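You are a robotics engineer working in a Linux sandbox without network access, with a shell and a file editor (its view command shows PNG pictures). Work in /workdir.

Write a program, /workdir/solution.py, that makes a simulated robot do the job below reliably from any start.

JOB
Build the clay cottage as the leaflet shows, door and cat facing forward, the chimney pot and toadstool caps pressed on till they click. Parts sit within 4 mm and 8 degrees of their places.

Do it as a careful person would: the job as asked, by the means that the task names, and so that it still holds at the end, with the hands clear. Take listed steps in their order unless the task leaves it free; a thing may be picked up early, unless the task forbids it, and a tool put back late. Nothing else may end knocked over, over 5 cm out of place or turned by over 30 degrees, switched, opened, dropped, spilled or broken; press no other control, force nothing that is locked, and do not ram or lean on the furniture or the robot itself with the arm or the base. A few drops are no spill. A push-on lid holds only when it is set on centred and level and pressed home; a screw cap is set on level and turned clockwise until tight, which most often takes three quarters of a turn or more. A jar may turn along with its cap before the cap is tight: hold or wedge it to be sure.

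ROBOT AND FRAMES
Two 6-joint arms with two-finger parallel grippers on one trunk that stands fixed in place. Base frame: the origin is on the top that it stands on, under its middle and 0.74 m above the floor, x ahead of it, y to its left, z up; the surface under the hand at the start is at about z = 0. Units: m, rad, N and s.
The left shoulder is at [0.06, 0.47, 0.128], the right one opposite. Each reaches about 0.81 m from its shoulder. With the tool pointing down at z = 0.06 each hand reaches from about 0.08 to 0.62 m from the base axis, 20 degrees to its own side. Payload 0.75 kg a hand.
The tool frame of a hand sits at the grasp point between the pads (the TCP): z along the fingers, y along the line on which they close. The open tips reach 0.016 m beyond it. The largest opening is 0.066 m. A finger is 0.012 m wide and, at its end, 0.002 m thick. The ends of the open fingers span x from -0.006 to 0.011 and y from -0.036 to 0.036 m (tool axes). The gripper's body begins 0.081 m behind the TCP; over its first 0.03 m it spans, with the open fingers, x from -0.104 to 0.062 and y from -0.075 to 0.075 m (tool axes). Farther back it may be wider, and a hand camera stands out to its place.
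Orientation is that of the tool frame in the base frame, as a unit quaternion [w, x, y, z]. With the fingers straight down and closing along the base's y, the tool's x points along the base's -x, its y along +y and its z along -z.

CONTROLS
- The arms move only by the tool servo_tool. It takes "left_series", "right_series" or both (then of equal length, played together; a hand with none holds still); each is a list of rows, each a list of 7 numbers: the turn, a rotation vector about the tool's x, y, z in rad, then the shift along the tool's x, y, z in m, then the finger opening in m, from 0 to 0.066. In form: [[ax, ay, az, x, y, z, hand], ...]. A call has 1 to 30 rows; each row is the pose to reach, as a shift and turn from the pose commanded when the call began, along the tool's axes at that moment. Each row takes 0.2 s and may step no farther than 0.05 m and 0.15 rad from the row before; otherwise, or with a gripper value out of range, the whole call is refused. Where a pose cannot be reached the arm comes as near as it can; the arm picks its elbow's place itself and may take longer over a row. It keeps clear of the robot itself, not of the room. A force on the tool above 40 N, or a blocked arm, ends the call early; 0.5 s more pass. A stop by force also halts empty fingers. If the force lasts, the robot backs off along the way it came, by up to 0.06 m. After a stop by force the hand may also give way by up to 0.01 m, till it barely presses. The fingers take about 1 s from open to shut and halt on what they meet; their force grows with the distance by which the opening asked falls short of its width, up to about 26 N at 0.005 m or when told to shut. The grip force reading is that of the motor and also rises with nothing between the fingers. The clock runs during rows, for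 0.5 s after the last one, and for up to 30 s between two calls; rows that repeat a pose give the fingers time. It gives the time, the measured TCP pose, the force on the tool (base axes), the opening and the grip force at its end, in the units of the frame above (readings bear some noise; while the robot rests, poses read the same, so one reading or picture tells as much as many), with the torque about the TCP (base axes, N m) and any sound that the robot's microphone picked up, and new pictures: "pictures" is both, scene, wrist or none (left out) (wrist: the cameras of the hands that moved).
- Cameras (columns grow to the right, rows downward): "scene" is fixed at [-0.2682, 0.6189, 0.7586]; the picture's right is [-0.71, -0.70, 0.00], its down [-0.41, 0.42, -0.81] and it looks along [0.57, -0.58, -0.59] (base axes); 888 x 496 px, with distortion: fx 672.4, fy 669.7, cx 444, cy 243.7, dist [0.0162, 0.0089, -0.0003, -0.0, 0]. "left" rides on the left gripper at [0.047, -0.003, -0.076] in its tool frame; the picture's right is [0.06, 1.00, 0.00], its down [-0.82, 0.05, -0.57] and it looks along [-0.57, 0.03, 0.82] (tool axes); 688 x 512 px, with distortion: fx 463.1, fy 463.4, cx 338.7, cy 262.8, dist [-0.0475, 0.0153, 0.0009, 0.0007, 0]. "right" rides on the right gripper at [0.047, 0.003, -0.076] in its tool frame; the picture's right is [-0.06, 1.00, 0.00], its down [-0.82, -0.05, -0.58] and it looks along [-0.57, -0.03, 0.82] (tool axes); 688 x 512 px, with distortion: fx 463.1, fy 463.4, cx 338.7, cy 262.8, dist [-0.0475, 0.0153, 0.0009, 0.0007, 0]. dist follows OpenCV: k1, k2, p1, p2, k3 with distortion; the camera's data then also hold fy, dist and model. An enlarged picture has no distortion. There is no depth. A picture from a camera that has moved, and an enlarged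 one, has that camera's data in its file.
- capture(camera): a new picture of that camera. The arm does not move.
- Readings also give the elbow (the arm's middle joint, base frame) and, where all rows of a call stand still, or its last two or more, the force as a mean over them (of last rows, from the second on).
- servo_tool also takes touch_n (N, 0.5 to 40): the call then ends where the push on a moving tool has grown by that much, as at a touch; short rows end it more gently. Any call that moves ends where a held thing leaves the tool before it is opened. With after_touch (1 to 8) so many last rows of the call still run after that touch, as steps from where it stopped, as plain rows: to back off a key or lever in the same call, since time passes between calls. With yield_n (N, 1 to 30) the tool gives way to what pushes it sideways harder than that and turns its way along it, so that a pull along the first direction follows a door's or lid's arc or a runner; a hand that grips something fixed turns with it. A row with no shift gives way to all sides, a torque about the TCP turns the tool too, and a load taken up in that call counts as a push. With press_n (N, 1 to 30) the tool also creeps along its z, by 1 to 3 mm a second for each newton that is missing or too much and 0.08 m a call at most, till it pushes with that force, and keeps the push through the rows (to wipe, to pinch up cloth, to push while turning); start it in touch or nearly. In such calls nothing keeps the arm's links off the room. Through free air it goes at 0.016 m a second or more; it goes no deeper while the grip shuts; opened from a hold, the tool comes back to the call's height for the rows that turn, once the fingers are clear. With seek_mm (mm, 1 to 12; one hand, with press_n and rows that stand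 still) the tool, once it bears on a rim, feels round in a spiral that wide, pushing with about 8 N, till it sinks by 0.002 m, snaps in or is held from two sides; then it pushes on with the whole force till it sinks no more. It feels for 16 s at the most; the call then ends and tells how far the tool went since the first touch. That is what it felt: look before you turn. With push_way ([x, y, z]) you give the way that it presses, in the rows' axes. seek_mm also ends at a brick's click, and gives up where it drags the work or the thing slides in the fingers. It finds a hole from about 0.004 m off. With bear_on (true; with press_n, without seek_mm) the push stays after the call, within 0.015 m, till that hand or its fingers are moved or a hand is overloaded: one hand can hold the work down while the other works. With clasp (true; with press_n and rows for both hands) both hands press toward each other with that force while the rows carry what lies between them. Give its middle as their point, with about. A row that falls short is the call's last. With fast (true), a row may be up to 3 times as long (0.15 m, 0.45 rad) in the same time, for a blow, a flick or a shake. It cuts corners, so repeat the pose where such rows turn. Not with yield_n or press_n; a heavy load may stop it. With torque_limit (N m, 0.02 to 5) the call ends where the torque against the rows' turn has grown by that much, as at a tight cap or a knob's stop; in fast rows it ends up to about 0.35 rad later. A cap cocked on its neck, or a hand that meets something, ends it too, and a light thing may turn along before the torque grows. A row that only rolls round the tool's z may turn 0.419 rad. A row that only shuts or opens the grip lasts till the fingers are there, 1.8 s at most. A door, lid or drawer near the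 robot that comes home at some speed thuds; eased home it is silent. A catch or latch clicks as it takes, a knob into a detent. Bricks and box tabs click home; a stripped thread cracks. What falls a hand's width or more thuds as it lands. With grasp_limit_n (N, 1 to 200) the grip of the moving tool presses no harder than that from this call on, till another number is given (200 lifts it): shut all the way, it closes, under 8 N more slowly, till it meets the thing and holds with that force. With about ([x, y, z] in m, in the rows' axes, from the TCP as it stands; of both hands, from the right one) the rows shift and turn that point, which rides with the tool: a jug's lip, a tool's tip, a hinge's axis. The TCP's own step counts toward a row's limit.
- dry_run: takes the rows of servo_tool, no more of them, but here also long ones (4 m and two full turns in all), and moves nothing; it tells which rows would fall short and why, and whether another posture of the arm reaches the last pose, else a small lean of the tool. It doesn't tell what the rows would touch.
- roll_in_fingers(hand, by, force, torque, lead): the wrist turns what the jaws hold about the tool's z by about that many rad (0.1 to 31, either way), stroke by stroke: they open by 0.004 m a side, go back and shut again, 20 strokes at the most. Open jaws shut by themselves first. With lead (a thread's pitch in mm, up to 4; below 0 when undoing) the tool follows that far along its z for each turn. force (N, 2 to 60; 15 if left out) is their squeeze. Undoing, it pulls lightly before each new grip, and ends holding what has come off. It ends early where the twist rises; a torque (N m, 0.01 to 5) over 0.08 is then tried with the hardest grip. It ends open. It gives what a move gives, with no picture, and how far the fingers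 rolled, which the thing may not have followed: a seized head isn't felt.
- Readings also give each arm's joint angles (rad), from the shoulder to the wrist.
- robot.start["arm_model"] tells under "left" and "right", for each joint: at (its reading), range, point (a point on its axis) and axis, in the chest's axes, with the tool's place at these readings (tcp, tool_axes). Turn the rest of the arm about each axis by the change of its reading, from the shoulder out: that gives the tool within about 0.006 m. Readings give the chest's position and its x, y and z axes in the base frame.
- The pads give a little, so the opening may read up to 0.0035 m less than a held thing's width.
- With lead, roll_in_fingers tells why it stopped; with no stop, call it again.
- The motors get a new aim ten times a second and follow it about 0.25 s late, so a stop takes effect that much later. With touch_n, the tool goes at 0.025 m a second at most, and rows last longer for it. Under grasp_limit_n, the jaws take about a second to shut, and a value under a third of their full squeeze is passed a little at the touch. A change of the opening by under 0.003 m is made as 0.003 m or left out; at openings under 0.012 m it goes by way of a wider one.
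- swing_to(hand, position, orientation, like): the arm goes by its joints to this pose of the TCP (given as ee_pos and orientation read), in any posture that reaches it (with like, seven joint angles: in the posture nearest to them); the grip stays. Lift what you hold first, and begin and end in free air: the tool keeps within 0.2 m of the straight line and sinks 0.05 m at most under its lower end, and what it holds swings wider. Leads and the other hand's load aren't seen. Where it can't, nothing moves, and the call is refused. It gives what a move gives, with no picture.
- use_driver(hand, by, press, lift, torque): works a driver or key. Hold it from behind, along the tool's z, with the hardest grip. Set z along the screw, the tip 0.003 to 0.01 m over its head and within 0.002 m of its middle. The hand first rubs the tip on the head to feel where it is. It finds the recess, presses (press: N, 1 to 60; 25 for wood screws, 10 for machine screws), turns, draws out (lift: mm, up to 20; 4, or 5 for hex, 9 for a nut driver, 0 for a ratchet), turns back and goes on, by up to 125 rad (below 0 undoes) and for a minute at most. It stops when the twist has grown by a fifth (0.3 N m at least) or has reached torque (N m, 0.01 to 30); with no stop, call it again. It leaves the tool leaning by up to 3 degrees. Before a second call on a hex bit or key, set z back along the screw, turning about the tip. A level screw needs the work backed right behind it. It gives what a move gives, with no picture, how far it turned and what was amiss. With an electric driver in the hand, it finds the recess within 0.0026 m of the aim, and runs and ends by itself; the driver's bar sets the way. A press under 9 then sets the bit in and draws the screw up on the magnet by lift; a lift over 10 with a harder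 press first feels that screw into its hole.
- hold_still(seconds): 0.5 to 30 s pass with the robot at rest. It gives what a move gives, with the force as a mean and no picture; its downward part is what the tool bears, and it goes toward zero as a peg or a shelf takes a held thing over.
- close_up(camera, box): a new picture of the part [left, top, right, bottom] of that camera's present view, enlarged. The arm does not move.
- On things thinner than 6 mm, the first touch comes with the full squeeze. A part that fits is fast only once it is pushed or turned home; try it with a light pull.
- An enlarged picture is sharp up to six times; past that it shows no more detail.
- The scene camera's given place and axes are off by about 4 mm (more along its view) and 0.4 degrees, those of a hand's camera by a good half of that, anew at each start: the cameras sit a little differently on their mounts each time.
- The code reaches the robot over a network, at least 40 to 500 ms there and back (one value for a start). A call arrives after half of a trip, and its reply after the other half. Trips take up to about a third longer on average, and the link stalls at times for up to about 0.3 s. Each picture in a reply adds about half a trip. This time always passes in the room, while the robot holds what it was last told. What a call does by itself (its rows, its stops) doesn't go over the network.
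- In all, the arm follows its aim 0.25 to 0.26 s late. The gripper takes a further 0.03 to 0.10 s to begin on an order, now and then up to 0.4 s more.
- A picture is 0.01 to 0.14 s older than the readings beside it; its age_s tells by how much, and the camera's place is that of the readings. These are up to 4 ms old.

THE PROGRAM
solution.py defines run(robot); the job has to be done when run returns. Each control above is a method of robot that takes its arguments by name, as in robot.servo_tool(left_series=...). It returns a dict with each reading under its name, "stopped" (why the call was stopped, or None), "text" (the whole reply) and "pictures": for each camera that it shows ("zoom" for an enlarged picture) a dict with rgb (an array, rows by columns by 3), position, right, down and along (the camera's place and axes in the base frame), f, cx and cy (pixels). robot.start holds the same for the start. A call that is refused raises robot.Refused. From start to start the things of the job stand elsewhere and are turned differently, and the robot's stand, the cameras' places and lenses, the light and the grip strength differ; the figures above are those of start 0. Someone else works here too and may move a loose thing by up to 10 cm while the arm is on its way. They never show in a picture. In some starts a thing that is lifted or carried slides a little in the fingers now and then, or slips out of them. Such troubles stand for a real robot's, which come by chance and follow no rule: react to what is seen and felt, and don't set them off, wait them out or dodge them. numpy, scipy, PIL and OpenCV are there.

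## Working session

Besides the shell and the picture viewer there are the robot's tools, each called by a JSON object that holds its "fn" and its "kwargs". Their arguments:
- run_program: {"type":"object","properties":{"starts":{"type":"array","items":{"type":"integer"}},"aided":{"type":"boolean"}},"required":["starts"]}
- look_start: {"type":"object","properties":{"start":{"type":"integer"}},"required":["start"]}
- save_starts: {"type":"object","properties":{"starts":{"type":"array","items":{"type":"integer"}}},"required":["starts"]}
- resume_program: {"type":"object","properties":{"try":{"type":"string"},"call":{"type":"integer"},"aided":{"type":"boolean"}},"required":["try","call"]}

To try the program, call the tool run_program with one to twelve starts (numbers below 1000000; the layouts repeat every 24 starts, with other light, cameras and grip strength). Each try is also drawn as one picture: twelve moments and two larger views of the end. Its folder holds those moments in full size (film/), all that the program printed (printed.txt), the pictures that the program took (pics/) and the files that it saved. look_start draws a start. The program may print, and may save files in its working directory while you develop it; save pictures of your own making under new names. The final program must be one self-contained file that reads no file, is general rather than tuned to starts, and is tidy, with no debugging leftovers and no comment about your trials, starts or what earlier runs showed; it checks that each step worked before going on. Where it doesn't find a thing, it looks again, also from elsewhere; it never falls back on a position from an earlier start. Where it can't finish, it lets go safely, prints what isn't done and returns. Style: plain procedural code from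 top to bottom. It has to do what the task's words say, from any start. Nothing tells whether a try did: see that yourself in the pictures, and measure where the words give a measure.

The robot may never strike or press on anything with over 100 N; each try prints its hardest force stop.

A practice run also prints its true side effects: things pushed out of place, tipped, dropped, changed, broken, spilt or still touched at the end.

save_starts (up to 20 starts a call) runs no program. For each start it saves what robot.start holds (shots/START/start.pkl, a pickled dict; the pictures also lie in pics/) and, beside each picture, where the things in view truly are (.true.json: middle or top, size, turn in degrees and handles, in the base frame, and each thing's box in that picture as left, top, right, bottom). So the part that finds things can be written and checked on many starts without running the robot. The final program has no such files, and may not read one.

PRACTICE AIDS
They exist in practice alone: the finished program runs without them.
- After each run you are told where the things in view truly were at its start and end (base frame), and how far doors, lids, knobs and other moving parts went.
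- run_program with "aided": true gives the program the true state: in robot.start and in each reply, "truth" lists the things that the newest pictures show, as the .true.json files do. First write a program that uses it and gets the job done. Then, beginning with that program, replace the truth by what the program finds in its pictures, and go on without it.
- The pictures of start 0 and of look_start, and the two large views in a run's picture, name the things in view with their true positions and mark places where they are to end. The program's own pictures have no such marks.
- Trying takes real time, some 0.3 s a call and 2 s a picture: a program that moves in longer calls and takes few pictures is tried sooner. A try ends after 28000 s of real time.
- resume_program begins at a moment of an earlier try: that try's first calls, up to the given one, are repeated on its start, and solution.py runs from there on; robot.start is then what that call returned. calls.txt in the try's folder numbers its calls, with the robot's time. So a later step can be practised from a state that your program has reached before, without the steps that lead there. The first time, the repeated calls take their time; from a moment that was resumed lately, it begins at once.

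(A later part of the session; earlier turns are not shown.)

```bash
cd /workdir && ls && wc -l src/*.py && cat src/1_geometry.py src/2_shapes.py
```

```text
dev
pics
runs
shots
solution.py
src
start0
v
  139 src/1_geometry.py
  155 src/2_shapes.py
  189 src/3_vision.py
  109 src/4_arms.py
  246 src/5_world.py
  115 src/6_plans.py
   74 src/7_handling.py
    3 src/build.py
 1030 total
"""Builds the clay cottage of the leaflet with two arms and their hand cameras.

The cameras survey the table, which also calibrates the arms. Each part is then looked at, picked up,
lined up over its place by sight, lowered in and checked. Poses are 4 x 4 matrices in metres; the
dimensions of the parts are written in millimetres.
"""
from itertools import product
from types import SimpleNamespace as Record

import cv2
import numpy as np
from numpy.linalg import inv, norm
from scipy.spatial import ConvexHull
from scipy.spatial.transform import Rotation

MM = 0.001
DEG = np.pi / 180
UP = np.array([0.0, 0.0, 1.0])


class Trouble(Exception):
    """A step did not work out."""


# ---------------------------------------------------------------- poses

def frame(rotation=np.eye(3), position=(0, 0, 0)):
    pose = np.eye(4)
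    pose[:3, :3], pose[:3, 3] = rotation, position
    return pose


def shift(x=0.0, y=0.0, z=0.0):
    return frame(position=(x, y, z))


def turn(axis, angle):
    i, j = {"x": (1, 2), "y": (2, 0), "z": (0, 1)}[axis]
    pose = np.eye(4)
    pose[i, i] = pose[j, j] = np.cos(angle)
    pose[i, j], pose[j, i] = -np.sin(angle), np.sin(angle)
    return pose


def twist(step):
    """The pose made of a shift and a rotation vector."""
    return frame(Rotation.from_rotvec(step[3:]).as_matrix(), step[:3])


def untwist(pose):
    return np.r_[pose[:3, 3], Rotation.from_matrix(pose[:3, :3]).as_rotvec()]


def adjoint(pose):
    """Carries a small twist from the frame of the pose to the frame that it is given in."""
    matrix = np.zeros((6, 6))
    matrix[:3, :3] = matrix[3:, 3:] = pose[:3, :3]
    matrix[:3, 3:] = np.cross(pose[:3, 3], pose[:3, :3].T).T
    return matrix


def carried(cov, pose):
    return adjoint(pose) @ cov @ adjoint(pose).T


def spread(*sigmas):
    """The covariance of a twist from three deviations in mm and three in degrees."""
    return np.diag(np.r_[np.multiply(sigmas[:3], MM), np.multiply(sigmas[3:], DEG)] ** 2 + 1e-14)


def apply(pose, points):
    return points @ pose[:3, :3].T + pose[:3, 3]


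def unit(vectors):
    return vectors / (norm(vectors, axis=-1, keepdims=True) + 1e-12)


def moved(pose, step):
    return frame(pose[:3, :3], pose[:3, 3] + step)


def between(start, end, part):
    return start @ twist(untwist(inv(start) @ end) * part)


# ---------------------------------------------------------------- arm kinematics

SHOULDER = {"left": np.array([0.06, 0.47, 0.128]), "right": np.array([0.06, -0.47, 0.128])}
JOINT_SIGNS = {"left": np.array([-1, 1, 1, -1, 1, -1]), "right": np.ones(6)}
UPPER_ARM, FOREARM, WRIST_TO_TCP = np.array([0.05955, 0, 0.3]), 0.3, 0.1997
JOINT_LOW = np.array([-3.0, -1.75, 0.30, -2.9, 0.20, -3.0])
JOINT_HIGH = np.array([3.0, 1.20, 3.05, 2.9, 2.15, 3.0])


def links(side, q):
    """The frames at the six joints and, last, of the tool."""
    waist = frame(position=SHOULDER[side]) @ turn("z", q[0])
    shoulder = waist @ turn("y", q[1])
    elbow = shoulder @ shift(*UPPER_ARM) @ turn("y", q[2])
    forearm = elbow @ shift(z=FOREARM) @ turn("z", q[3])
    wrist = forearm @ turn("y", q[4])
    hand = wrist @ turn("z", q[5])
    return waist, shoulder, elbow, forearm, wrist, hand, hand @ shift(z=WRIST_TO_TCP)


def forward(side, q):
    return links(side, q)[-1]


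def jacobian(side, q):
    """The tool's shift and turn in base axes for a change of each joint."""
    *joints, tool = links(side, q)
    axes = np.array([joint[:3, k] for joint, k in zip(joints, (2, 1, 1, 2, 1, 2))])
    levers = tool[:3, 3] - np.array([joint[:3, 3] for joint in joints])
    return np.c_[np.cross(axes, levers), axes].T


def inverse(side, tool):
    """The joint angles for a pose of the tool, with the elbow up; the arm is stretched if it is too far."""
    x, y, z = tool[:3, 3] - tool[:3, 2] * WRIST_TO_TCP - SHOULDER[side]
    upper, kink = norm(UPPER_ARM), np.arctan2(UPPER_ARM[0], UPPER_ARM[2])
    bend = np.arccos(np.clip((x * x + y * y + z * z - upper ** 2 - FOREARM ** 2) / (2 * upper * FOREARM), -1, 1))
    lean = np.arctan2(np.hypot(x, y), z) - np.arctan2(FOREARM * np.sin(bend), upper + FOREARM * np.cos(bend))
    waist = np.arctan2(y, x)
    rest = (turn("z", waist) @ turn("y", lean + bend)).T @ tool
    return np.array([waist, lean - kink, bend + kink, np.arctan2(rest[1, 2], rest[0, 2]),
                     np.arccos(np.clip(rest[2, 2], -1, 1)), np.arctan2(rest[2, 1], -rest[2, 0])])


def joint_room(q):
    return min(np.min(q - JOINT_LOW), np.min(JOINT_HIGH - q))


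def pointing(position, heading=0.0, tilt=0.0):
    """A tool that points down, with its camera behind it as seen along the heading, tilted ahead."""
    return frame(position=position) @ turn("z", heading) @ turn("y", np.pi - tilt)


# ---------------------------------------------------------------- shapes

def ring(x, y, z, radius, radius_y=None, corners=32):
    angles = np.arange(corners) * 2 * np.pi / corners
    return np.c_[x + radius * np.cos(angles), y + (radius_y or radius) * np.sin(angles), np.full(corners, z)]


def rect(x, y, z, length, width):
    return np.array([[x + a * length / 2, y + b * width / 2, z] for a, b in ((-1, -1), (1, -1), (1, 1), (-1, 1))])


def block(x, y, low, high, length, width, bevel=0.0):
    ends = [rect(x, y, z, length - 2 * bevel, width - 2 * bevel) for z in (low, high)]
    return np.vstack(ends + [rect(x, y, z, length - cut, width - 2 * bevel + cut)
                             for z in (low + bevel, high - bevel) for cut in (0, 2 * bevel) if bevel])


def lathe(x, y, profile, corners=32):
    return np.vstack([ring(x, y, z, radius, corners=corners) for radius, z in profile])


def rod(x, y, low, high, radius, bevel=0.8):
    return lathe(x, y, [(radius - bevel, low), (radius, low + bevel), (radius, high - bevel), (radius - bevel, high)])


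def egg(x, y, z, a, b, c):
    return np.vstack([ring(x, y, z + c * np.sin(t), a * np.cos(t), b * np.cos(t), 16) for t in np.linspace(-1.4, 1.4, 9)])


def on_face(points, y):
    """Stands a flat outline up in the plane at y."""
    return np.c_[points[:, 0], np.full(len(points), y), points[:, 1]]


def solid(corners, colour, creases=False):
    """The convex hull of corners given in mm. Its sharp edges show only if it has creases."""
    points = np.asarray(corners, float) * MM
    hull = ConvexHull(points)
    planes = hull.equations
    face, corner = np.divmod(np.arange(3 * len(planes)), 3)
    neighbour = hull.neighbors.ravel()
    bend = np.sum(planes[face, :3] * planes[neighbour, :3], 1)
    edge = (face < neighbour) & (bend < 0.99999)
    centre = (points.min(0) + points.max(0)) / 2
    return Record(points=points, colour=colour, flat=False, centre=centre, radius=norm(points - centre, axis=1).max(),
                  planes=planes[np.unique(planes.round(5), axis=0, return_index=True)[1]],
                  ends=np.c_[hull.simplices[face, (corner + 1) % 3], hull.simplices[face, (corner + 2) % 3]][edge],
                  sides=np.stack([planes[face[edge]], planes[neighbour[edge]]]), sharp=(bend[edge] < 0.6) & creases)


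def mark(corners, colour, normal=UP):
    """A patch or the mouth of a hole: it shows in pictures but hides nothing."""
    patch = solid(np.vstack([corners + np.multiply(normal, lift) for lift in (0.02, 0.04)]), colour)
    patch.flat = True
    return patch


def skin(solids, pitch):
    """Points spread over the surface of the solids, about a pitch apart."""
    points = []
    for body in solids:
        if not body.flat:
            for a, b, c in body.points[ConvexHull(body.points).simplices]:
                steps = int(max(norm(a - b), norm(b - c), norm(c - a)) / pitch) + 1
                i, j = np.triu_indices(steps + 1)
                points.append(a + np.outer(i / steps, b - a) + np.outer((j - i) / steps, c - a))
    points = np.vstack(points)
    points = points[np.argsort(-norm(points - points.mean(0), axis=1))]
    return points[np.unique(np.floor(points / pitch), axis=0, return_index=True)[1]]


def fingers(opening):
    """The two fingertips and, behind them, the fingers' roots, in the tool's frame."""
    def section(side, z, back, front, inner, outer, flare=0):
        return [[x, side * (opening / MM / 2 + y), z] for x, y in ((back, inner), (back, outer), (front, inner + flare), (front, outer))]
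    tips = [solid(section(s, 16, -1.2, 8.8, -0.2, 1.5) + section(s, -20, -14.2, 16, 3.4, 17.1), "finger") for s in (-1, 1)]
    roots = [solid(section(s, -20, -14.2, 16, 3.4, 17.1) + section(s, -45, -24, 21, 4, 29), "finger") for s in (-1, 1)]
    bosses = [solid(section(s, -46, -24, 27, 3.5, 42) + section(s, -57, -30, 35, 3.5, 42) + section(s, -64, -30, 35, 3.5, 42), "finger")
              for s in (-1, 1)]
    return tips + roots + bosses


GRIPPER_BODY = [solid(block(2, 0, -81, -64, 66, 150), "finger"), solid(block(-21, 0, -125, -81, 166, 150), "finger"),
                solid(block(47, 0, -90, -70, 30, 44), "finger"), solid(rod(0, 0, -235, -125, 55), "finger")]
PINCH = np.array([3.8, 0, 16]) * MM  # the middle between the very tips of the fingers


# ---------------------------------------------------------------- the kit

def socket(holds, x, y, z, heading=0, mouth=None):
    """The place of a part's foot in its holder's frame, and the mouth of the hole there."""
    return Record(holds=holds, seat=shift(x * MM, y * MM, z * MM) @ turn("z", heading * DEG), mouth=mouth)


def hole(holds, x, y, heading, size, wall):
    """A socket in a board: round if it has one size, else oblong."""
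    rim = ring(0, 0, 16, size[0] / 2) if len(size) == 1 else rect(0, 0, 16, *size)
    return socket(holds, x, y, 5, heading, mark(apply(shift(x, y) @ turn("z", heading * DEG), rim), "hole in " + wall))


def kind(solids, colour, symmetry=1, sockets=(), pitch=3):
    """A type of thing. Its symmetry is the number of headings in which it looks the same; 0 if it is round."""
    points = np.vstack([body.points for body in solids])
    return Record(solids=solids, colour=colour, symmetry=symmetry, sockets=list(sockets), skin=skin(solids, pitch * MM),
                  points=points, centre=(points.min(0) + points.max(0)) / 2, radius=norm(np.ptp(points, axis=0)) / 2)


def make_kinds():
    panel = solid(block(0, 0, 0, 68, 52, 6, 0.5), "cream")
    windows = [mark(on_face(ring(0, 42.4, 0, 14), 3 * side), "brown", (0, side, 0)) for side in (-1, 1)]
    arch = np.vstack([ring(0, 40, 0, 13), rect(0, 12.6, 0, 26, 2)])
    door = solid(np.vstack([on_face(arch, -3), on_face(arch, -4.5)]), "blue")
    fence = [solid(block(0, 0, 0, 12.7, 44, 6, 0.5), "white"), solid(block(0, 0, 22.4, 29.2, 40, 3), "white")]
    fence += [solid(block(x, 0, 12, 38, 7.7, 5.3, 0.6), "white") for x in (-18, -6, 6, 18)]
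    roof = [solid(np.vstack([block(0, 0, 6.5, 11.6, 104, 104), rect(0, 0, 42.3, 104, 0.5)]), "red"),
            solid(block(0, 0, 38, 55.6, 100, 12, 0.7), "brown"), solid(block(36, 30, 15, 40.4, 20, 20, 0.7), "slate"),
            solid(rod(36, 30, 40, 49.6, 4), "slate"), solid(block(0, 0, 0, 7, 58, 58), "red")]
    cat = [solid(block(0, 0, 0, 10.5, 22, 18, 0.6), "slate"), solid(egg(0, -3, 39.3, 9.3, 7.9, 7.9), "orange"),
           solid(lathe(0, -0.8, [(5.3, 10.5), (8.3, 15.5), (9.5, 20.5), (8.5, 27.5), (5.6, 33.5)], 16), "orange"),
           solid(lathe(8.8, 5.3, [(2.2, 16), (2.2, 30)], 10), "orange")]
    cat += [solid(lathe(x, -3.2, [(3.2, 44.4), (0.2, 52)], 10), "orange") for x in (-5.7, 5.7)]
    lawn_holes = [hole("light", -25, 15, 0, [38.8], "green")]
    lawn_holes += [hole("log", -25 + x, 15 + y, 0, [14.8], "green") for x, y in product((-36, 36), repeat=2)]
    lawn_holes += [hole(holds, x, y, heading, [52.8, 6.8], "green") for holds, x, y, heading in
                   (("door", -25, -21, 0), ("wall", -25, 51, 0), ("wall", -61, 15, 90), ("wall", 11, 15, 90))]
    lawn_holes += [hole("stem", x, y, 0, [14.8], "green") for x, y in ((72, 4), (60, 50))]
    lawn_holes += [hole("cat", 68, -50, 0, [22.8, 18.8], "green")]
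    lawn_holes += [hole("fence", x, -62, 0, [44.8, 6.8], "green") for x in (-66, 16)]
    rack_holes = [hole(holds, 0, 34.3 * (k - 2.5), 0, [46.5 if holds == "fence" else 54.5, 8.5], "wood")
                  for k, holds in enumerate(("door", "wall", "wall", "wall", "fence", "fence"))]
    stand_holes = [hole("log" if y > -44 else None, x, y, 0, [16.5], "wood") for y in (44, 0, -44) for x in (-24, 24)]
    leaning = turn("y", 0.516)
    return {
        "lawn": kind([solid(block(0, 0, 0, 16, 196, 152), "green")], "green", 1, lawn_holes + [socket("roof", -25, 15, 66.5)], 5),
        "rack": kind([solid(block(0, 0, 0, 16, 80, 201), "wood", True)], "wood", 1, rack_holes, 5),
        "stand": kind([solid(block(0, 0, 0, 16, 88, 128), "wood", True)], "wood", 1, stand_holes, 5),
        "leaflet": kind([solid(apply(leaning, block(2, 0, 0, 302, 4, 425)), "white")], "white", pitch=12),
        "light": kind([solid(rod(0, 0, 0, 19, 19), "white"),
                       solid(lathe(0, 0, [(3, 19), (4.7, 26), (0.4, 36)], 12), "yellow")], "white", 0),
        "log": kind([solid(rod(0, 0, 0, 68, 7), "brown")], "brown", 0),
        "wall": kind([panel] + windows, "cream", 2),
        "door": kind([panel, door], "cream"),
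        "roof": kind(roof, "red", 1, [socket("pot", 36, 30, 40.4)]),
        "pot": kind([solid(rod(0, 0, 0, 25.2, 8.5), "orange"), solid(rod(0, 0, 20.2, 25.2, 9.4), "orange")], "orange", 0),
        "stem": kind([solid(rod(0, 0, 0, 38, 7), "white"), solid(rod(0, 0, 37, 46, 3.9), "white")], "white", 0,
                     [socket("cap", 0, 0, 38)]),
        "cap": kind([solid(lathe(0, 0, [(15.5, 0), (15.5, 6), (13.3, 10), (9.7, 13), (6.1, 15.5), (3, 16.7)]), "red")], "red", 0),
        "cat": kind(cat, "orange"),
        "fence": kind(fence, "white", 2),
    }


KINDS = make_kinds()
```

```bash
cd /workdir && cat src/3_vision.py src/4_arms.py
```

```text
# ---------------------------------------------------------------- fitting shapes to a picture

# For each colour, against that of the table: the middle and the spread of log(red / green) and of
# log(blue / green), and the range of log(brightness).
COLOURS = {
    "green": (-0.68, -0.55, 0.25, 0.25, -1.9, 0.6), "red": (1.05, 0.25, 0.42, 0.2, -2.0, 0.3),
    "orange": (0.68, -0.8, 0.2, 0.32, -1.5, 0.2), "brown": (0.3, -0.15, 0.14, 0.16, -1.9, -0.55),
    "wood": (0.22, -0.24, 0.08, 0.13, -0.9, 0.25), "cream": (0.0, -0.06, 0.05, 0.06, -0.7, 0.6),
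    "white": (-0.01, 0.15, 0.06, 0.055, -0.45, 1.0), "slate": (-0.15, 0.17, 0.09, 0.1, -1.2, 0.05),
    "blue": (-0.65, 0.9, 0.35, 0.35, -2.0, 0.0), "yellow": (0.08, -0.35, 0.08, 0.18, -0.2, 0.6),
    "finger": (0.0, 0.17, 0.3, 0.3, -4.0, -0.75), "table": (0.0, 0.0, 0.05, 0.05, -0.5, 0.25),
}


def tone(view, rgb):
    level = np.log((rgb + 6) / (view.table + 6))
    return np.stack([level[..., 0] - level[..., 1], level[..., 2] - level[..., 1], level[..., 1]], -1)


def likeness(tones, colour):
    red, blue, red_spread, blue_spread, dark, bright = COLOURS[colour]
    off = ((tones[..., 0] - red) / red_spread) ** 2 + ((tones[..., 1] - blue) / blue_spread) ** 2
    off += ((np.clip(tones[..., 2], dark, bright) - tones[..., 2]) / 0.15) ** 2
    return 1 / (1 + (off / 3) ** 2)


def table_colour(rgb, guess):
    """The colour near the guess that fills much of the picture, or the guess if there is none."""
    pixels, colour = cv2.blur(rgb, (5, 5))[::6, ::6].reshape(-1, 3), guess
    for width in (0.12, 0.08, 0.05):
        off = abs(tone(Record(table=colour), pixels))
        alike = (off[:, 0] < width) & (off[:, 1] < width) & (off[:, 2] < 0.5)
        if alike.mean() < 0.08:
            return guess
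        colour = np.median(pixels[alike], 0)
    return colour


def project(view, points):
    return points[..., :2] / np.maximum(points[..., 2:], 1e-3) * view.focal + view.centre


def sample(image, pixels, border=cv2.BORDER_REPLICATE):
    places = pixels.reshape(-1, pixels.shape[-2], 2).astype(np.float32)
    return cv2.remap(image, places, None, cv2.INTER_LINEAR, borderMode=border).reshape(pixels.shape[:-1] + image.shape[2:])


def hidden(eye, points, body, grow=0.0):
    """Which of the points a solid hides from the eye."""
    rays = points - eye
    nearest = np.clip(rays @ (body.centre - eye) / np.sum(rays * rays, 1), 0, 1)
    near = np.flatnonzero(norm(eye + nearest[:, None] * rays - body.centre, axis=1) < body.radius + 2 * abs(grow))
    result = np.zeros(len(points), bool)
    if len(near):
        rate = rays[near] @ body.planes[:, :3].T
        rate[abs(rate) < 1e-12] = 1e-12
        crossing = -(body.planes[:, :3] @ eye + body.planes[:, 3] - grow) / rate
        result[near] = np.where(rate < 0, crossing, 0).max(1) < np.where(rate > 0, crossing, 1).min(1).clip(None, 1)
    return result


def outline(view, seen, solids, others=(), spacing=4.0, whole=False):
    """Points on the edges of a shape that show in the picture, with their outward normals there.

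    Seen is the shape's pose in the camera's frame; others are such poses, with solids, of what may hide it.
    """
    eye, rows = inv(seen)[:3, 3], [np.zeros((0, 7))]
    for k, body in enumerate(solids):
        facing = body.sides[..., :3] @ eye + body.sides[..., 3] > 0
        corners, rim = apply(seen, body.points), facing[0] != facing[1]
        shown = (rim | (facing[0] & body.sharp)) & (corners[body.ends, 2] > 0.01).all(1)
        if not shown.any():
            continue
        pixels, (a, b) = project(view, corners), body.ends[shown].T
        lengths = np.minimum(norm(pixels[b] - pixels[a], axis=1), 4000)
        marks = np.arange(spacing / 2, lengths.sum(), spacing)
        edge = np.searchsorted(np.cumsum(lengths), marks).clip(0, len(lengths) - 1)
        part, a, b = 1 - (np.cumsum(lengths)[edge] - marks) / lengths[edge], a[edge], b[edge]
        part = part * corners[a, 2] / (part * corners[a, 2] + (1 - part) * corners[b, 2])
        normals = unit(pixels[b] - pixels[a])[:, ::-1] * [1, -1]
        normals *= np.sign(np.sum(normals * (pixels[a] - project(view, apply(seen, body.centre))), 1) + 1e-9)[:, None]
        rows.append(np.c_[body.points[a] + part[:, None] * (body.points[b] - body.points[a]), normals,
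                          np.full(len(a), k), rim[shown][edge]])
    rows = np.vstack(rows)
    total = len(rows)
    if total and not whole:
        rows = rows[sample(view.free, project(view, apply(seen, rows[:, :3])), cv2.BORDER_CONSTANT) > 0.99]
    points, normals, owner = rows[:, :3], rows[:, 3:5], rows[:, 5].astype(int)
    colours = np.array([body.colour for body in solids])[owner]
    shown, inner = np.ones(len(rows), bool), rows[:, 6] == 0
    outward = np.c_[normals, np.zeros(len(rows))] @ seen[:3, :3] * apply(seen, points)[:, 2:] / view.focal
    beyond = eye + 3 * (points + 2.5 * outward - eye)
    for k, body in enumerate(solids):
        if not body.flat and len(solids) > 1:
            shown &= (owner == k) | ~hidden(eye, points, body, -1e-5)
            if (colours == body.colour).any():
                inner |= (owner != k) & (colours == body.colour) & hidden(eye, beyond, body)
    for pose, bodies in others:
        nearer = apply(inv(pose) @ seen, points + unit(eye - points) * 0.003)
        for body in bodies:
            if not body.flat:
                shown &= ~hidden(inv(pose)[:3, 3], nearer, body, 0.001)
    return Record(points=points[shown], normals=normals[shown], outward=outward[shown], colours=colours[shown],
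                  inner=inner[shown], share=shown.sum() / max(total, 1))


def profiles(view, seen, line, reach):
    """How well each spot across each point of an outline suits as that edge, and the light there."""
    pixels = project(view, apply(seen, line.points))
    across = pixels[:, None] + np.arange(-reach - 3, reach + 4)[:, None] * line.normals[:, None]
    along = line.normals[:, None, ::-1] * [1, -1]
    rgb = np.maximum(sum(sample(view.rgb, across + side * along) for side in (-1.3, 0, 1.3)) / 3, 0)
    tones = tone(view, rgb)
    inside, outside = (tones[:, :-6] + tones[:, 1:-5]) / 2, (tones[:, 6:] + tones[:, 5:-1]) / 2
    step = tones[:, 4:-2] - tones[:, 2:-4]
    contrast, fit = np.sqrt(step ** 2 @ [1.5, 1.5, 1]), np.zeros(step.shape[:2])
    for colour in set(line.colours):
        k = line.colours == colour
        if colour.startswith("hole in "):
            darker = np.clip(step[k, :, 2] * 10, 0, 1) * np.clip((outside[k, :, 2] - inside[k, :, 2]) * 6, 0, 1)
            fit[k] = likeness(outside[k], colour.split()[-1]) * darker
        else:
            apart = np.where(line.inner[k, None], 0.6, 1 - 0.7 * likeness(outside[k], colour))
            fit[k] = (0.1 + 0.9 * likeness(inside[k], colour)) * apart
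    suits = contrast / (contrast + 0.15) * fit * (sample(view.free, across[:, 3:-3], cv2.BORDER_CONSTANT) > 0.99)
    return pixels, suits, (rgb / 255) ** 2.2


def edges(view, seen, line, reach):
    """The picture's best edge near each point of an outline, to a fraction of a pixel, and how well it suits."""
    pixels, suits, light = profiles(view, seen, line, reach)
    rows = np.arange(len(pixels))[:, None]
    best = (suits * np.exp(-0.5 * (np.arange(-reach, reach + 1) / reach) ** 2)).argmax(1)[:, None]
    window = light[rows, best + np.arange(7)]
    window = window / (window.mean(1, keepdims=True) + 0.005)
    slope = np.sum(np.diff(window, axis=1) * (window[:, 4:6].mean(1) - window[:, 1:3].mean(1))[:, None], 2)
    slope = np.maximum(slope - 0.25 * slope[:, 1:5].max(1, keepdims=True), 0) * [0.3, 1, 1, 1, 1, 0.3] + 1e-9
    offset = best[:, 0] - reach + slope @ np.arange(-2.5, 3) / slope.sum(1)
    return pixels + line.normals * offset[:, None], suits[rows, best][:, 0]


def slopes(view, seen, line):
    """How far each point of an outline moves outward in the picture for a twist of the shape."""
    points = apply(seen, line.points)
    depth = -np.sum(line.normals * points[:, :2], 1) / points[:, 2]
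    gradient = (np.c_[line.normals, depth] * view.focal / points[:, 2:]) @ seen[:3, :3]
    return np.c_[gradient, np.cross(line.points, gradient)]


def rough_fit(view, seen, line, cov):
    """The pose within the covariance that lays the outline on the most edges, by a narrowing random search."""
    random, root = np.random.default_rng(0), np.linalg.cholesky(cov)
    effect = slopes(view, seen, line) @ root
    reach = int(np.clip(3 * np.percentile(norm(effect, axis=1), 80), 4, 45))
    suits = profiles(view, seen, line, reach)[1].astype(np.float32)
    trials = np.vstack([np.zeros(6), random.normal(size=(1500, 6))])
    for blur in np.geomspace(max(reach / 7, 1), 1, 4):
        soft = cv2.GaussianBlur(cv2.dilate(suits, np.ones((1, 2 * int(blur / 2) + 1))), (0, 1), blur)
        soft = np.pad(soft - soft.mean(1, keepdims=True), ((0, 0), (1, 1)))
        columns = np.clip(np.rint(trials @ effect.T) + reach + 1, 0, 2 * reach + 2).astype(int)
        worth = soft[np.arange(len(effect)), columns].mean(1) - 0.002 * np.sum(trials * trials, 1)
        best = trials[np.argsort(-worth)[:40]]
        scatter = inv(np.linalg.cholesky(4 * np.eye(6) + effect.T @ effect / len(effect) / (blur / 2) ** 2))
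        trials = np.vstack([best, np.repeat(best, 20, 0) + random.normal(size=(800, 6)) @ scatter])
    return seen @ twist(root @ best[0])


def track(view, guess, solids, cov, others=(), spacing=4.0):
    """Fits a shape to the picture from a guess of its pose in the camera's frame; None if too little shows."""
    line = outline(view, guess, solids, others, spacing * 1.5)
    if len(line.points) < 8:
        return None
    seen, prior = rough_fit(view, guess, line, cov), inv(cov)
    for reach in (5, 3, 2):
        line = outline(view, seen, solids, others, spacing)
        if len(line.points) < 12:
            return None
        found, suits = edges(view, seen, line, reach)
        for _ in range(4):
            misses = np.sum((found - project(view, apply(seen, line.points))) * line.normals, 1)
            effect, weights = slopes(view, seen, line), 0.3 * spacing * suits / (1 + (misses / (0.3 * reach)) ** 2)
            info, away = effect.T @ (effect * weights[:, None]), untwist(inv(guess) @ seen)
            pull = effect.T @ (weights * misses)
            step = np.linalg.solve(info + prior, pull - prior @ away)
            seen = seen @ twist(step)
    return Record(seen=seen, info=info, pull=pull - info @ step, cov=inv(info + prior), share=line.share, count=len(misses),
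                  score=float(np.mean(suits * (abs(misses) < 1.2))), stray=float(np.sqrt(away @ prior @ away)))


# ---------------------------------------------------------------- the arms

WIDE_OPEN = 0.066
SAG = np.array([0, 14, 7, 0, 0, 0]) * 1e-3  # how far each joint comes to rest beyond its aim, rad
FRICTION = np.array([2, 9, 6.5, 2.5, 2.5, 4]) * 1e-3  # how far it trails its aim, rad


def rotation_of(quaternion):
    return Rotation.from_quat(np.roll(quaternion, -1)).as_matrix()


def camera_of(picture):
    axes = np.array([picture["right"], picture["down"], picture["along"]]).T
    return frame(Rotation.from_matrix(axes).as_matrix(), picture["position"])


def new_arm(side, start):
    """An arm holds things like a board does, so it too has a holder and a pose in that holder's frame."""
    tool = frame(rotation_of(start[side + "_orientation"]), start[side + "_ee_pos"])
    picture = start["pictures"][side]
    rgb = picture["rgb"].astype(np.float32)
    grey = np.median(rgb[:150, :, 1]) * np.array([0.95, 1, 0.86])
    mount = inv(tool) @ camera_of(picture)
    return Record(side=side, holder=None, local=tool, q=None, offsets=np.zeros(6), mount=mount, aim=None,
                  trim=np.zeros((2, 6)), opening=WIDE_OPEN, asked=WIDE_OPEN, table=table_colour(rgb, grey), load=None)


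def note(bench, reply):
    """Takes in the readings of a reply. The tool's position refines the coarser joint angles."""
    for side, arm in bench.arms.items():
        q = np.delete(reply[side + "_joint angles"], 2) * JOINT_SIGNS[side]
        lever = jacobian(side, q)[:3]
        miss = np.array(reply[side + "_ee_pos"]) - forward(side, q)[:3, 3]
        arm.q = q + lever.T @ np.linalg.solve(lever @ lever.T + 0.03 * np.eye(3), miss)
        arm.local, arm.opening = forward(side, arm.q + arm.offsets), reply[side + "_grip_width"]
    return reply


def swing(bench, arm, tool):
    """Goes by the joints to a pose in free air."""
    q = inverse(arm.side, tool) - arm.offsets - SAG
    aim = forward(arm.side, q)
    note(bench, bench.robot.swing_to(hand=arm.side, position=aim[:3, 3].tolist(),
                                     orientation=np.roll(Rotation.from_matrix(aim[:3, :3]).as_quat(), 1).tolist(),
                                     like=np.insert(q * JOINT_SIGNS[arm.side], 2, 0).tolist()))
    arm.aim = aim


def play(bench, arm, aims, **options):
    """Sends the motors through these aims, one in each row."""
    rows = [np.r_[np.roll(untwist(inv(arm.aim) @ aim), 3), arm.asked].tolist() for aim in aims]
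    reply = note(bench, bench.robot.servo_tool(**{arm.side + "_series": rows}, **options))
    arm.aim = aims[-1]
    return reply


def glide(bench, arm, goal, stride=0.02, free=True, **options):
    """Moves straight to a pose, leading each joint by its friction. In free air it learns that lead."""
    step = untwist(inv(arm.local) @ goal)
    rows = int(min(max(norm(step[:3]) / stride, norm(step[3:]) / 0.08), 28)) + 1
    path = [inverse(arm.side, between(arm.local, goal, k / rows)) - arm.offsets for k in range(rows + 1)]
    aims = []
    for before, q in zip(path, path[1:]):
        way = np.clip((q - before) * rows / 4e-4, -1, 1)
        lead = FRICTION * way + arm.trim[0] * (1 - way) / 2 + arm.trim[1] * (1 + way) / 2
        aims.append(forward(arm.side, q - SAG + lead))
    reply = play(bench, arm, aims, **options)
    if free and not reply["stopped"]:
        short = np.clip(path[-1] - arm.q, -0.004, 0.004)
        arm.trim += 0.6 * short * np.array([way <= -1, way >= 1])
    return reply


def set_fingers(bench, arm, opening, **options):
    arm.asked = float(np.clip(opening, 0, WIDE_OPEN))
    return play(bench, arm, [arm.aim], **options)


def view_of(arm, picture):
    """A picture without distortion, with its camera's pose and the part that the fingers leave free."""
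    rgb = picture["rgb"]
    if "dist" in picture:
        lens, plain = [np.array([[picture["f"], 0, picture["cx"]], [0, picture[key], picture["cy"]], [0, 0, 1]]) for key in ("fy", "f")]
        maps = cv2.initUndistortRectifyMap(lens, np.array(picture["dist"], float), None, plain, rgb.shape[1::-1], cv2.CV_32FC1)
        rgb = cv2.remap(rgb, *maps, cv2.INTER_CUBIC, borderMode=cv2.BORDER_REPLICATE)
    rgb = rgb.astype(np.float32)
    view = Record(arm=arm, q=arm.q, pose=arm.local @ arm.mount, rgb=rgb, table=table_colour(rgb, arm.table), maps={},
                  focal=picture["f"], centre=np.array([picture["cx"], picture["cy"]]), free=np.ones(rgb.shape[:2], np.float32))
    view.free = uncovered(view, [(inv(arm.mount), fingers(arm.opening))], 3)
    return view


def uncovered(view, shapes, margin):
    """The free part of a picture without these shapes, given by their poses in the camera's frame."""
    free = view.free.copy()
    for seen, solids in shapes:
        for body in solids:
            points = apply(seen, body.points)
            if points[:, 2].min() > 0.003:
                hull = cv2.convexHull(project(view, points).clip(-3e4, 3e4).astype(np.int32))
                cv2.fillConvexPoly(free, hull, 0)
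                cv2.polylines(free, [hull], True, 0, 2 * margin + 1)
    return free


def snap(bench, arm):
    return view_of(arm, play(bench, arm, [arm.aim], pictures="wrist")["pictures"][arm.side])
```

```bash
cd /workdir && cat src/5_world.py
```

```text
# ---------------------------------------------------------------- the things on the table

WORK_AREA = np.array([[-0.12, -0.62], [0.66, 0.42]])
CAMERA_SCATTER = spread(0.5, 0.5, 0.5, 0.15, 0.15, 0.15)  # of a calibrated camera from one pose to the next
GOOD_FIT = 0.27
STORES = ("rack", "stand")


def pose_of(thing):
    return thing.local if thing.holder is None else pose_of(thing.holder) @ thing.local


def middle_of(thing):
    return apply(pose_of(thing), thing.kind.centre)


def family(bench, thing):
    """A thing and all that it holds."""
    return [thing] + [member for part in bench.things if part.holder is thing for member in family(bench, part)]


def new_thing(bench, name, local, holder=None, seat=None):
    thing = Record(name=name, kind=KINDS[name], holder=holder, local=local, seat=seat, cov=spread(2, 2, 1, 1, 1, 2), serial=len(bench.things))
    bench.things.append(thing)
    return thing


def shape_of(bench, thing):
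    """Its solids and the mouths of its empty holes."""
    filled = [id(part.seat) for part in bench.things if part.holder is thing]
    return thing.kind.solids + [place.mouth for place in thing.kind.sockets if place.mouth and id(place) not in filled]


def stocked(name):
    """The solids of a thing as it comes: the rack and the stand are full."""
    solids = list(KINDS[name].solids)
    for place in KINDS[name].sockets:
        parts = KINDS[place.holds].solids if place.holds and name in STORES else []
        for body in parts:
            solids.append(solid(apply(place.seat, body.points) / MM, body.colour))
            solids[-1].flat = body.flat
        solids += [place.mouth] if place.mouth and not parts else []
    return solids


def in_front(bench, view, thing=None):
    """Poses in the camera's frame and solids of all that might hide a thing."""
    return [(inv(view.pose) @ pose_of(other), other.kind.solids) for other in bench.things if other is not thing]


def colour_map(view, colour):
    if "tones" not in view.maps:
        view.maps["tones"] = tone(view, cv2.GaussianBlur(view.rgb, (0, 0), 1.0).clip(0))
    if colour not in view.maps:
        view.maps[colour] = likeness(view.maps["tones"], colour).astype(np.float32)
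    return view.maps[colour]


def patches(view, free, name):
    """Places on the table under the patches that have the colour and about the size of such a thing."""
    sort = KINDS[name]
    mask = cv2.morphologyEx(((colour_map(view, sort.colour) > 0.5) * free).astype(np.uint8), cv2.MORPH_OPEN, np.ones((3, 3)))
    _, _, stats, centres = cv2.connectedComponentsWithStats(cv2.morphologyEx(mask, cv2.MORPH_CLOSE, np.ones((5, 5))))
    sizes, places = np.sort(np.ptp(sort.points, axis=0)), []
    for area, centre in zip(stats[1:, cv2.CC_STAT_AREA], centres[1:]):
        ray = view.pose[:3, :3] @ np.r_[(centre - view.centre) / view.focal, 1]
        depth = (sort.centre[2] - view.pose[2, 3]) / min(ray[2], -1e-3)
        place, area = view.pose[:3, 3] + ray * depth, area * (depth / view.focal) ** 2
        least = 0.04 * sizes[1] * sizes[2] if sort.radius > 0.06 else 0.3 * sizes[0] * sizes[1]
        if least < area < 2 * sizes[1] * sizes[2] and np.all((place[:2] > WORK_AREA[0]) & (place[:2] < WORK_AREA[1])):
            places.append((area, place[:2]))
    return [place for _, place in sorted(places, key=lambda item: -item[0])[:6]]


def slide(view, free, solids, pose, reach, pitch):
    """Slides a shape over the table to where its colours lie inside its outline and not outside."""
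    seen, steps = inv(view.pose) @ pose, np.arange(-reach, reach + pitch / 2, pitch)
    scale = view.focal / max(apply(seen, solids[0].centre)[2], 0.05)
    line = outline(view, seen, solids, spacing=max(5.0, solids[0].radius * scale / 12), whole=True)
    grid = np.array([(x, y, 0) for x in steps for y in steps])
    offsets, worth = (grid @ view.pose[:3, :3]).astype(np.float32), np.zeros(len(grid))
    for colour in set(line.colours) & set(COLOURS) - {"cream"}:
        k = (line.colours == colour) & ~line.inner
        if k.any():
            image = np.dstack([colour_map(view, colour), free])
            inside, outside = [sample(image, project(view, offsets[:, None] + apply(seen, points).astype(np.float32)), cv2.BORDER_CONSTANT)
                               for points in (line.points[k] + side * max(2.0, 0.8 * pitch * scale) * line.outward[k] for side in (-1, 1))]
            worth += np.sum((inside[..., 0] - outside[..., 0] - 0.15) * inside[..., 1] * outside[..., 1], 1)
    return worth.max() / max(len(line.points), 1), moved(pose, grid[worth.argmax()])


def resting_poses(name, fallen):
    """The ways in which a thing may rest on the table, with its middle over the origin."""
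    sort = KINDS[name]
    leans = [turn("y", np.pi / 2)] if name == "pot" and not fallen else [np.eye(4)]
    if fallen:
        leans += [turn("y", np.pi / 2)] if sort.symmetry == 0 else [turn("x", np.pi / 2), turn("x", -np.pi / 2)]
    poses = []
    for lean in leans:
        middle = apply(lean, sort.centre)
        rest = moved(lean, -np.r_[middle[:2], apply(lean, sort.points)[:, 2].min()])
        headings = 1 if sort.symmetry == 0 and lean[2, 2] ** 2 > 0.5 else 36 if sort.radius > 0.06 else 18
        poses += [turn("z", 2 * np.pi * k / headings) @ rest for k in range(headings)]
    return poses


def doubt(view, pose, sliding, turning, camera=CAMERA_SCATTER):
    """The covariance of a pose as seen, for a thing that may be so many mm and degrees off on the table."""
    upright = frame(pose[:3, :3].T) @ shift()
    return carried(spread(sliding, sliding, 0.6, 0.3, 0.3, turning), upright) + carried(camera, inv(pose) @ view.pose)


def search(bench, view, name, fallen=False, camera=CAMERA_SCATTER):
    """All that looks like such a thing in a picture, apart from the things already known."""
    sort, solids, others = KINDS[name], stocked(name), in_front(bench, view)
    free, found = uncovered(view, others, 3), []
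    for place in patches(view, free, name):
        reach = sort.radius * (1 if sort.radius > 0.06 else 0.4)
        rough = [slide(view, free, solids, moved(rest, np.r_[place, 0]), reach, reach / (12 if sort.radius > 0.06 else 4))
                 for rest in resting_poses(name, fallen)]
        tried, fits = [], []
        for worth, pose in sorted(rough, key=lambda item: -item[0]):
            if worth > 0.04 and len(tried) < 4 and all(np.trace(pose[:3, :3].T @ other[:3, :3]) < 2.7 for other in tried):
                tried.append(pose)
                pose = max((slide(view, free, solids, pose @ turn("z", k * 3.3 * DEG), reach / 6, reach / 30) for k in (-1, 0, 1)),
                           key=lambda item: item[0])[1] if sort.radius > 0.06 else pose
                fits.append(track(view, inv(view.pose) @ pose, solids, doubt(view, pose, 2.5, 3 if sort.radius > 0.06 else 8, camera), others))
        fits = [fit for fit in fits if fit and fit.score > GOOD_FIT and fit.share > 0.15]
        found += sorted(fits, key=lambda fit: -fit.score * fit.count ** 0.5)[:1]
    return found


def on_table(pose, sort):
    """The nearest pose in which the thing rests squarely on the table."""
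    axis = np.argmax(abs(pose[2, :3]))
    down = pose[:3, axis] * np.sign(pose[2, axis])
    if sort.symmetry == 0 and axis < 2:
        down = unit(UP - pose[:3, 2] * pose[2, 2])
    rotation = Rotation.from_rotvec(np.cross(down, UP)).as_matrix() @ pose[:3, :3]
    middle = apply(pose, sort.centre) - rotation @ sort.centre
    return frame(rotation, np.r_[middle[:2], -(sort.points @ rotation[2]).min()])


def calibrate(bench, sightings):
    """Fits the arms' joint offsets, the cameras' mounts and the things' places to the sightings."""
    things = list({id(seen.thing): seen.thing for seen in sightings}.values())
    column = {id(owner): 12 * k for k, owner in enumerate(bench.arms.values())}
    column.update({id(thing): 24 + 3 * k for k, thing in enumerate(things)})
    for tolerance in (30, 10, 4, 3, 3):
        normal, pull = np.eye(24 + 3 * len(things)), np.zeros(24 + 3 * len(things))
        for arm in bench.arms.values():
            k = column[id(arm)]
            normal[k:k + 6, k:k + 6], pull[k:k + 6] = np.eye(6) / 0.03 ** 2, -arm.offsets / 0.03 ** 2
            normal[k + 6:k + 12, k + 6:k + 12] = inv(arm.mount_cov)
            pull[k + 6:k + 12] = -inv(arm.mount_cov) @ untwist(inv(arm.first_mount) @ arm.mount)
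        for seen in sightings:
            arm, pose = seen.view.arm, seen.thing.local
            tool = forward(arm.side, seen.view.q + arm.offsets)
            expected = inv(tool @ arm.mount) @ pose
            effect = np.c_[-adjoint(inv(pose) @ shift(*tool[:3, 3])) @ jacobian(arm.side, seen.view.q + arm.offsets),
                           -adjoint(inv(expected)), adjoint(frame(pose[:3, :3].T))[:, [0, 1, 5]]]
            keep = inv(np.eye(6) + seen.fit.info @ carried(CAMERA_SCATTER, inv(expected)))
            miss = untwist(inv(seen.fit.seen) @ expected)
            info, force = keep @ seen.fit.info, keep @ (seen.fit.pull - seen.fit.info @ miss)
            seen.misfit = np.sqrt(max(miss @ info @ miss, 0))
            weight = 1 / (1 + (seen.misfit / tolerance) ** 2)
            columns = np.r_[column[id(arm)] + np.arange(12), column[id(seen.thing)] + np.arange(3)]
            normal[np.ix_(columns, columns)] += weight * effect.T @ info @ effect
            pull[columns] += weight * effect.T @ force
        step = np.linalg.solve(normal, pull)
        for arm in bench.arms.values():
            k = column[id(arm)]
            arm.offsets, arm.mount = arm.offsets + step[k:k + 6], arm.mount @ twist(step[k + 6:k + 12])
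            arm.local, arm.cov = forward(arm.side, arm.q + arm.offsets), inv(normal)[k:k + 12, k:k + 12]
        for thing in things:
            x, y, heading = step[column[id(thing)]:][:3]
            thing.local = frame(turn("z", heading)[:3, :3] @ thing.local[:3, :3], thing.local[:3, 3] + [x, y, 0])


def calibrate_mount(arm, view):
    """The fingertips show where the camera really sits on the hand."""
    seen, whole = inv(arm.mount), Record(**{**vars(view), "free": np.ones_like(view.free)})
    whole.free[330:] = 0
    fit = track(whole, seen, fingers(arm.opening)[:2], carried(spread(2.5, 2.5, 3, 0.2, 0.2, 0.2), arm.mount))
    arm.mount_cov = spread(2.5, 2.5, 3, 0.2, 0.2, 0.2)
    if fit and fit.score > GOOD_FIT:
        arm.mount, arm.mount_cov = inv(fit.seen), carried(fit.cov + spread(0.3, 0.2, 0.3, 0, 0, 0), fit.seen)
    arm.first_mount, arm.cov = arm.mount, np.diag(np.r_[np.full(6, 0.025 ** 2), np.diag(arm.mount_cov)])


def camera_doubt(view):
    """Brings a picture's pose up to date with the calibration, and tells how uncertain it still is."""
    arm = view.arm
    tool = forward(arm.side, view.q + arm.offsets)
    view.pose = tool @ arm.mount
    effect = np.c_[adjoint(inv(view.pose) @ shift(*tool[:3, 3])) @ jacobian(arm.side, view.q + arm.offsets), np.eye(6)]
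    return effect @ arm.cov @ effect.T + CAMERA_SCATTER


def take_stock(bench, views, name, count, sightings):
    """Finds so many things of a kind in the pictures, and adds all sightings of them."""
    fits = []
    for view in sorted(views, key=lambda view: -colour_map(view, KINDS[name].colour).sum()):
        fits += [(view, fit) for fit in search(bench, view, name, camera=camera_doubt(view))]
        if count == 1 and any(fit.score > 0.42 and fit.share > 0.5 for _, fit in fits):
            break
    for view, fit in sorted(fits, key=lambda item: -item[1].score * item[1].share ** 0.5):
        pose = on_table(view.pose @ fit.seen, KINDS[name])
        known = [thing for thing in bench.things if thing.name == name]
        if len(known) < count and all(norm(thing.local[:2, 3] - pose[:2, 3]) > 0.03 for thing in known):
            thing = new_thing(bench, name, pose)
            sightings.append(Record(view=view, thing=thing, fit=fit))
            for other in sorted(views, key=lambda other: (other.arm is not view.arm, norm(other.pose[:3, 3] - view.pose[:3, 3])))[1:]:
                calibrate(bench, sightings)
                cov = camera_doubt(other)
                again = track(other, inv(other.pose) @ thing.local, stocked(name), doubt(other, thing.local, 2, 1, cov), in_front(bench, other, thing))
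                if again and again.score > GOOD_FIT and again.share > 0.15:
                    sightings.append(Record(view=other, thing=thing, fit=again))
            for place in thing.kind.sockets if name in STORES else ():
                if place.holds:
                    new_thing(bench, place.holds, place.seat, thing, place)


def observe(bench, view, thing, sliding=2.0, turning=1.5):
    """Brings the pose of a thing that stands on the table up to date from a picture; returns the fit, or None."""
    pose = on_table(thing.local, thing.kind)
    fit = track(view, inv(view.pose) @ pose, shape_of(bench, thing), doubt(view, pose, sliding, turning), in_front(bench, view, thing))
    if fit and fit.score > GOOD_FIT:
        thing.local = view.pose @ fit.seen
        return fit
    return None


def observe_load(bench, view, loose=1.0):
    """Brings the pose of the held part in the fingers up to date from a picture; returns the fit, or None."""
    arm, part = view.arm, view.arm.load
    cov = carried(spread(*np.multiply(loose, (1.0, 0.3, 1.0, 1.0, 3.0, 1.0))), inv(part.local) @ shift(*PINCH))
    whole = Record(**{**vars(view), "free": np.ones_like(view.free)})
    others = in_front(bench, view, part) + [(inv(arm.mount), fingers(arm.opening))]
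    fit = track(whole, inv(arm.mount) @ part.local, part.kind.solids, cov, others, 3.0)
    if fit and fit.score > GOOD_FIT:
        part.local = arm.mount @ fit.seen
        return fit
    return None
```

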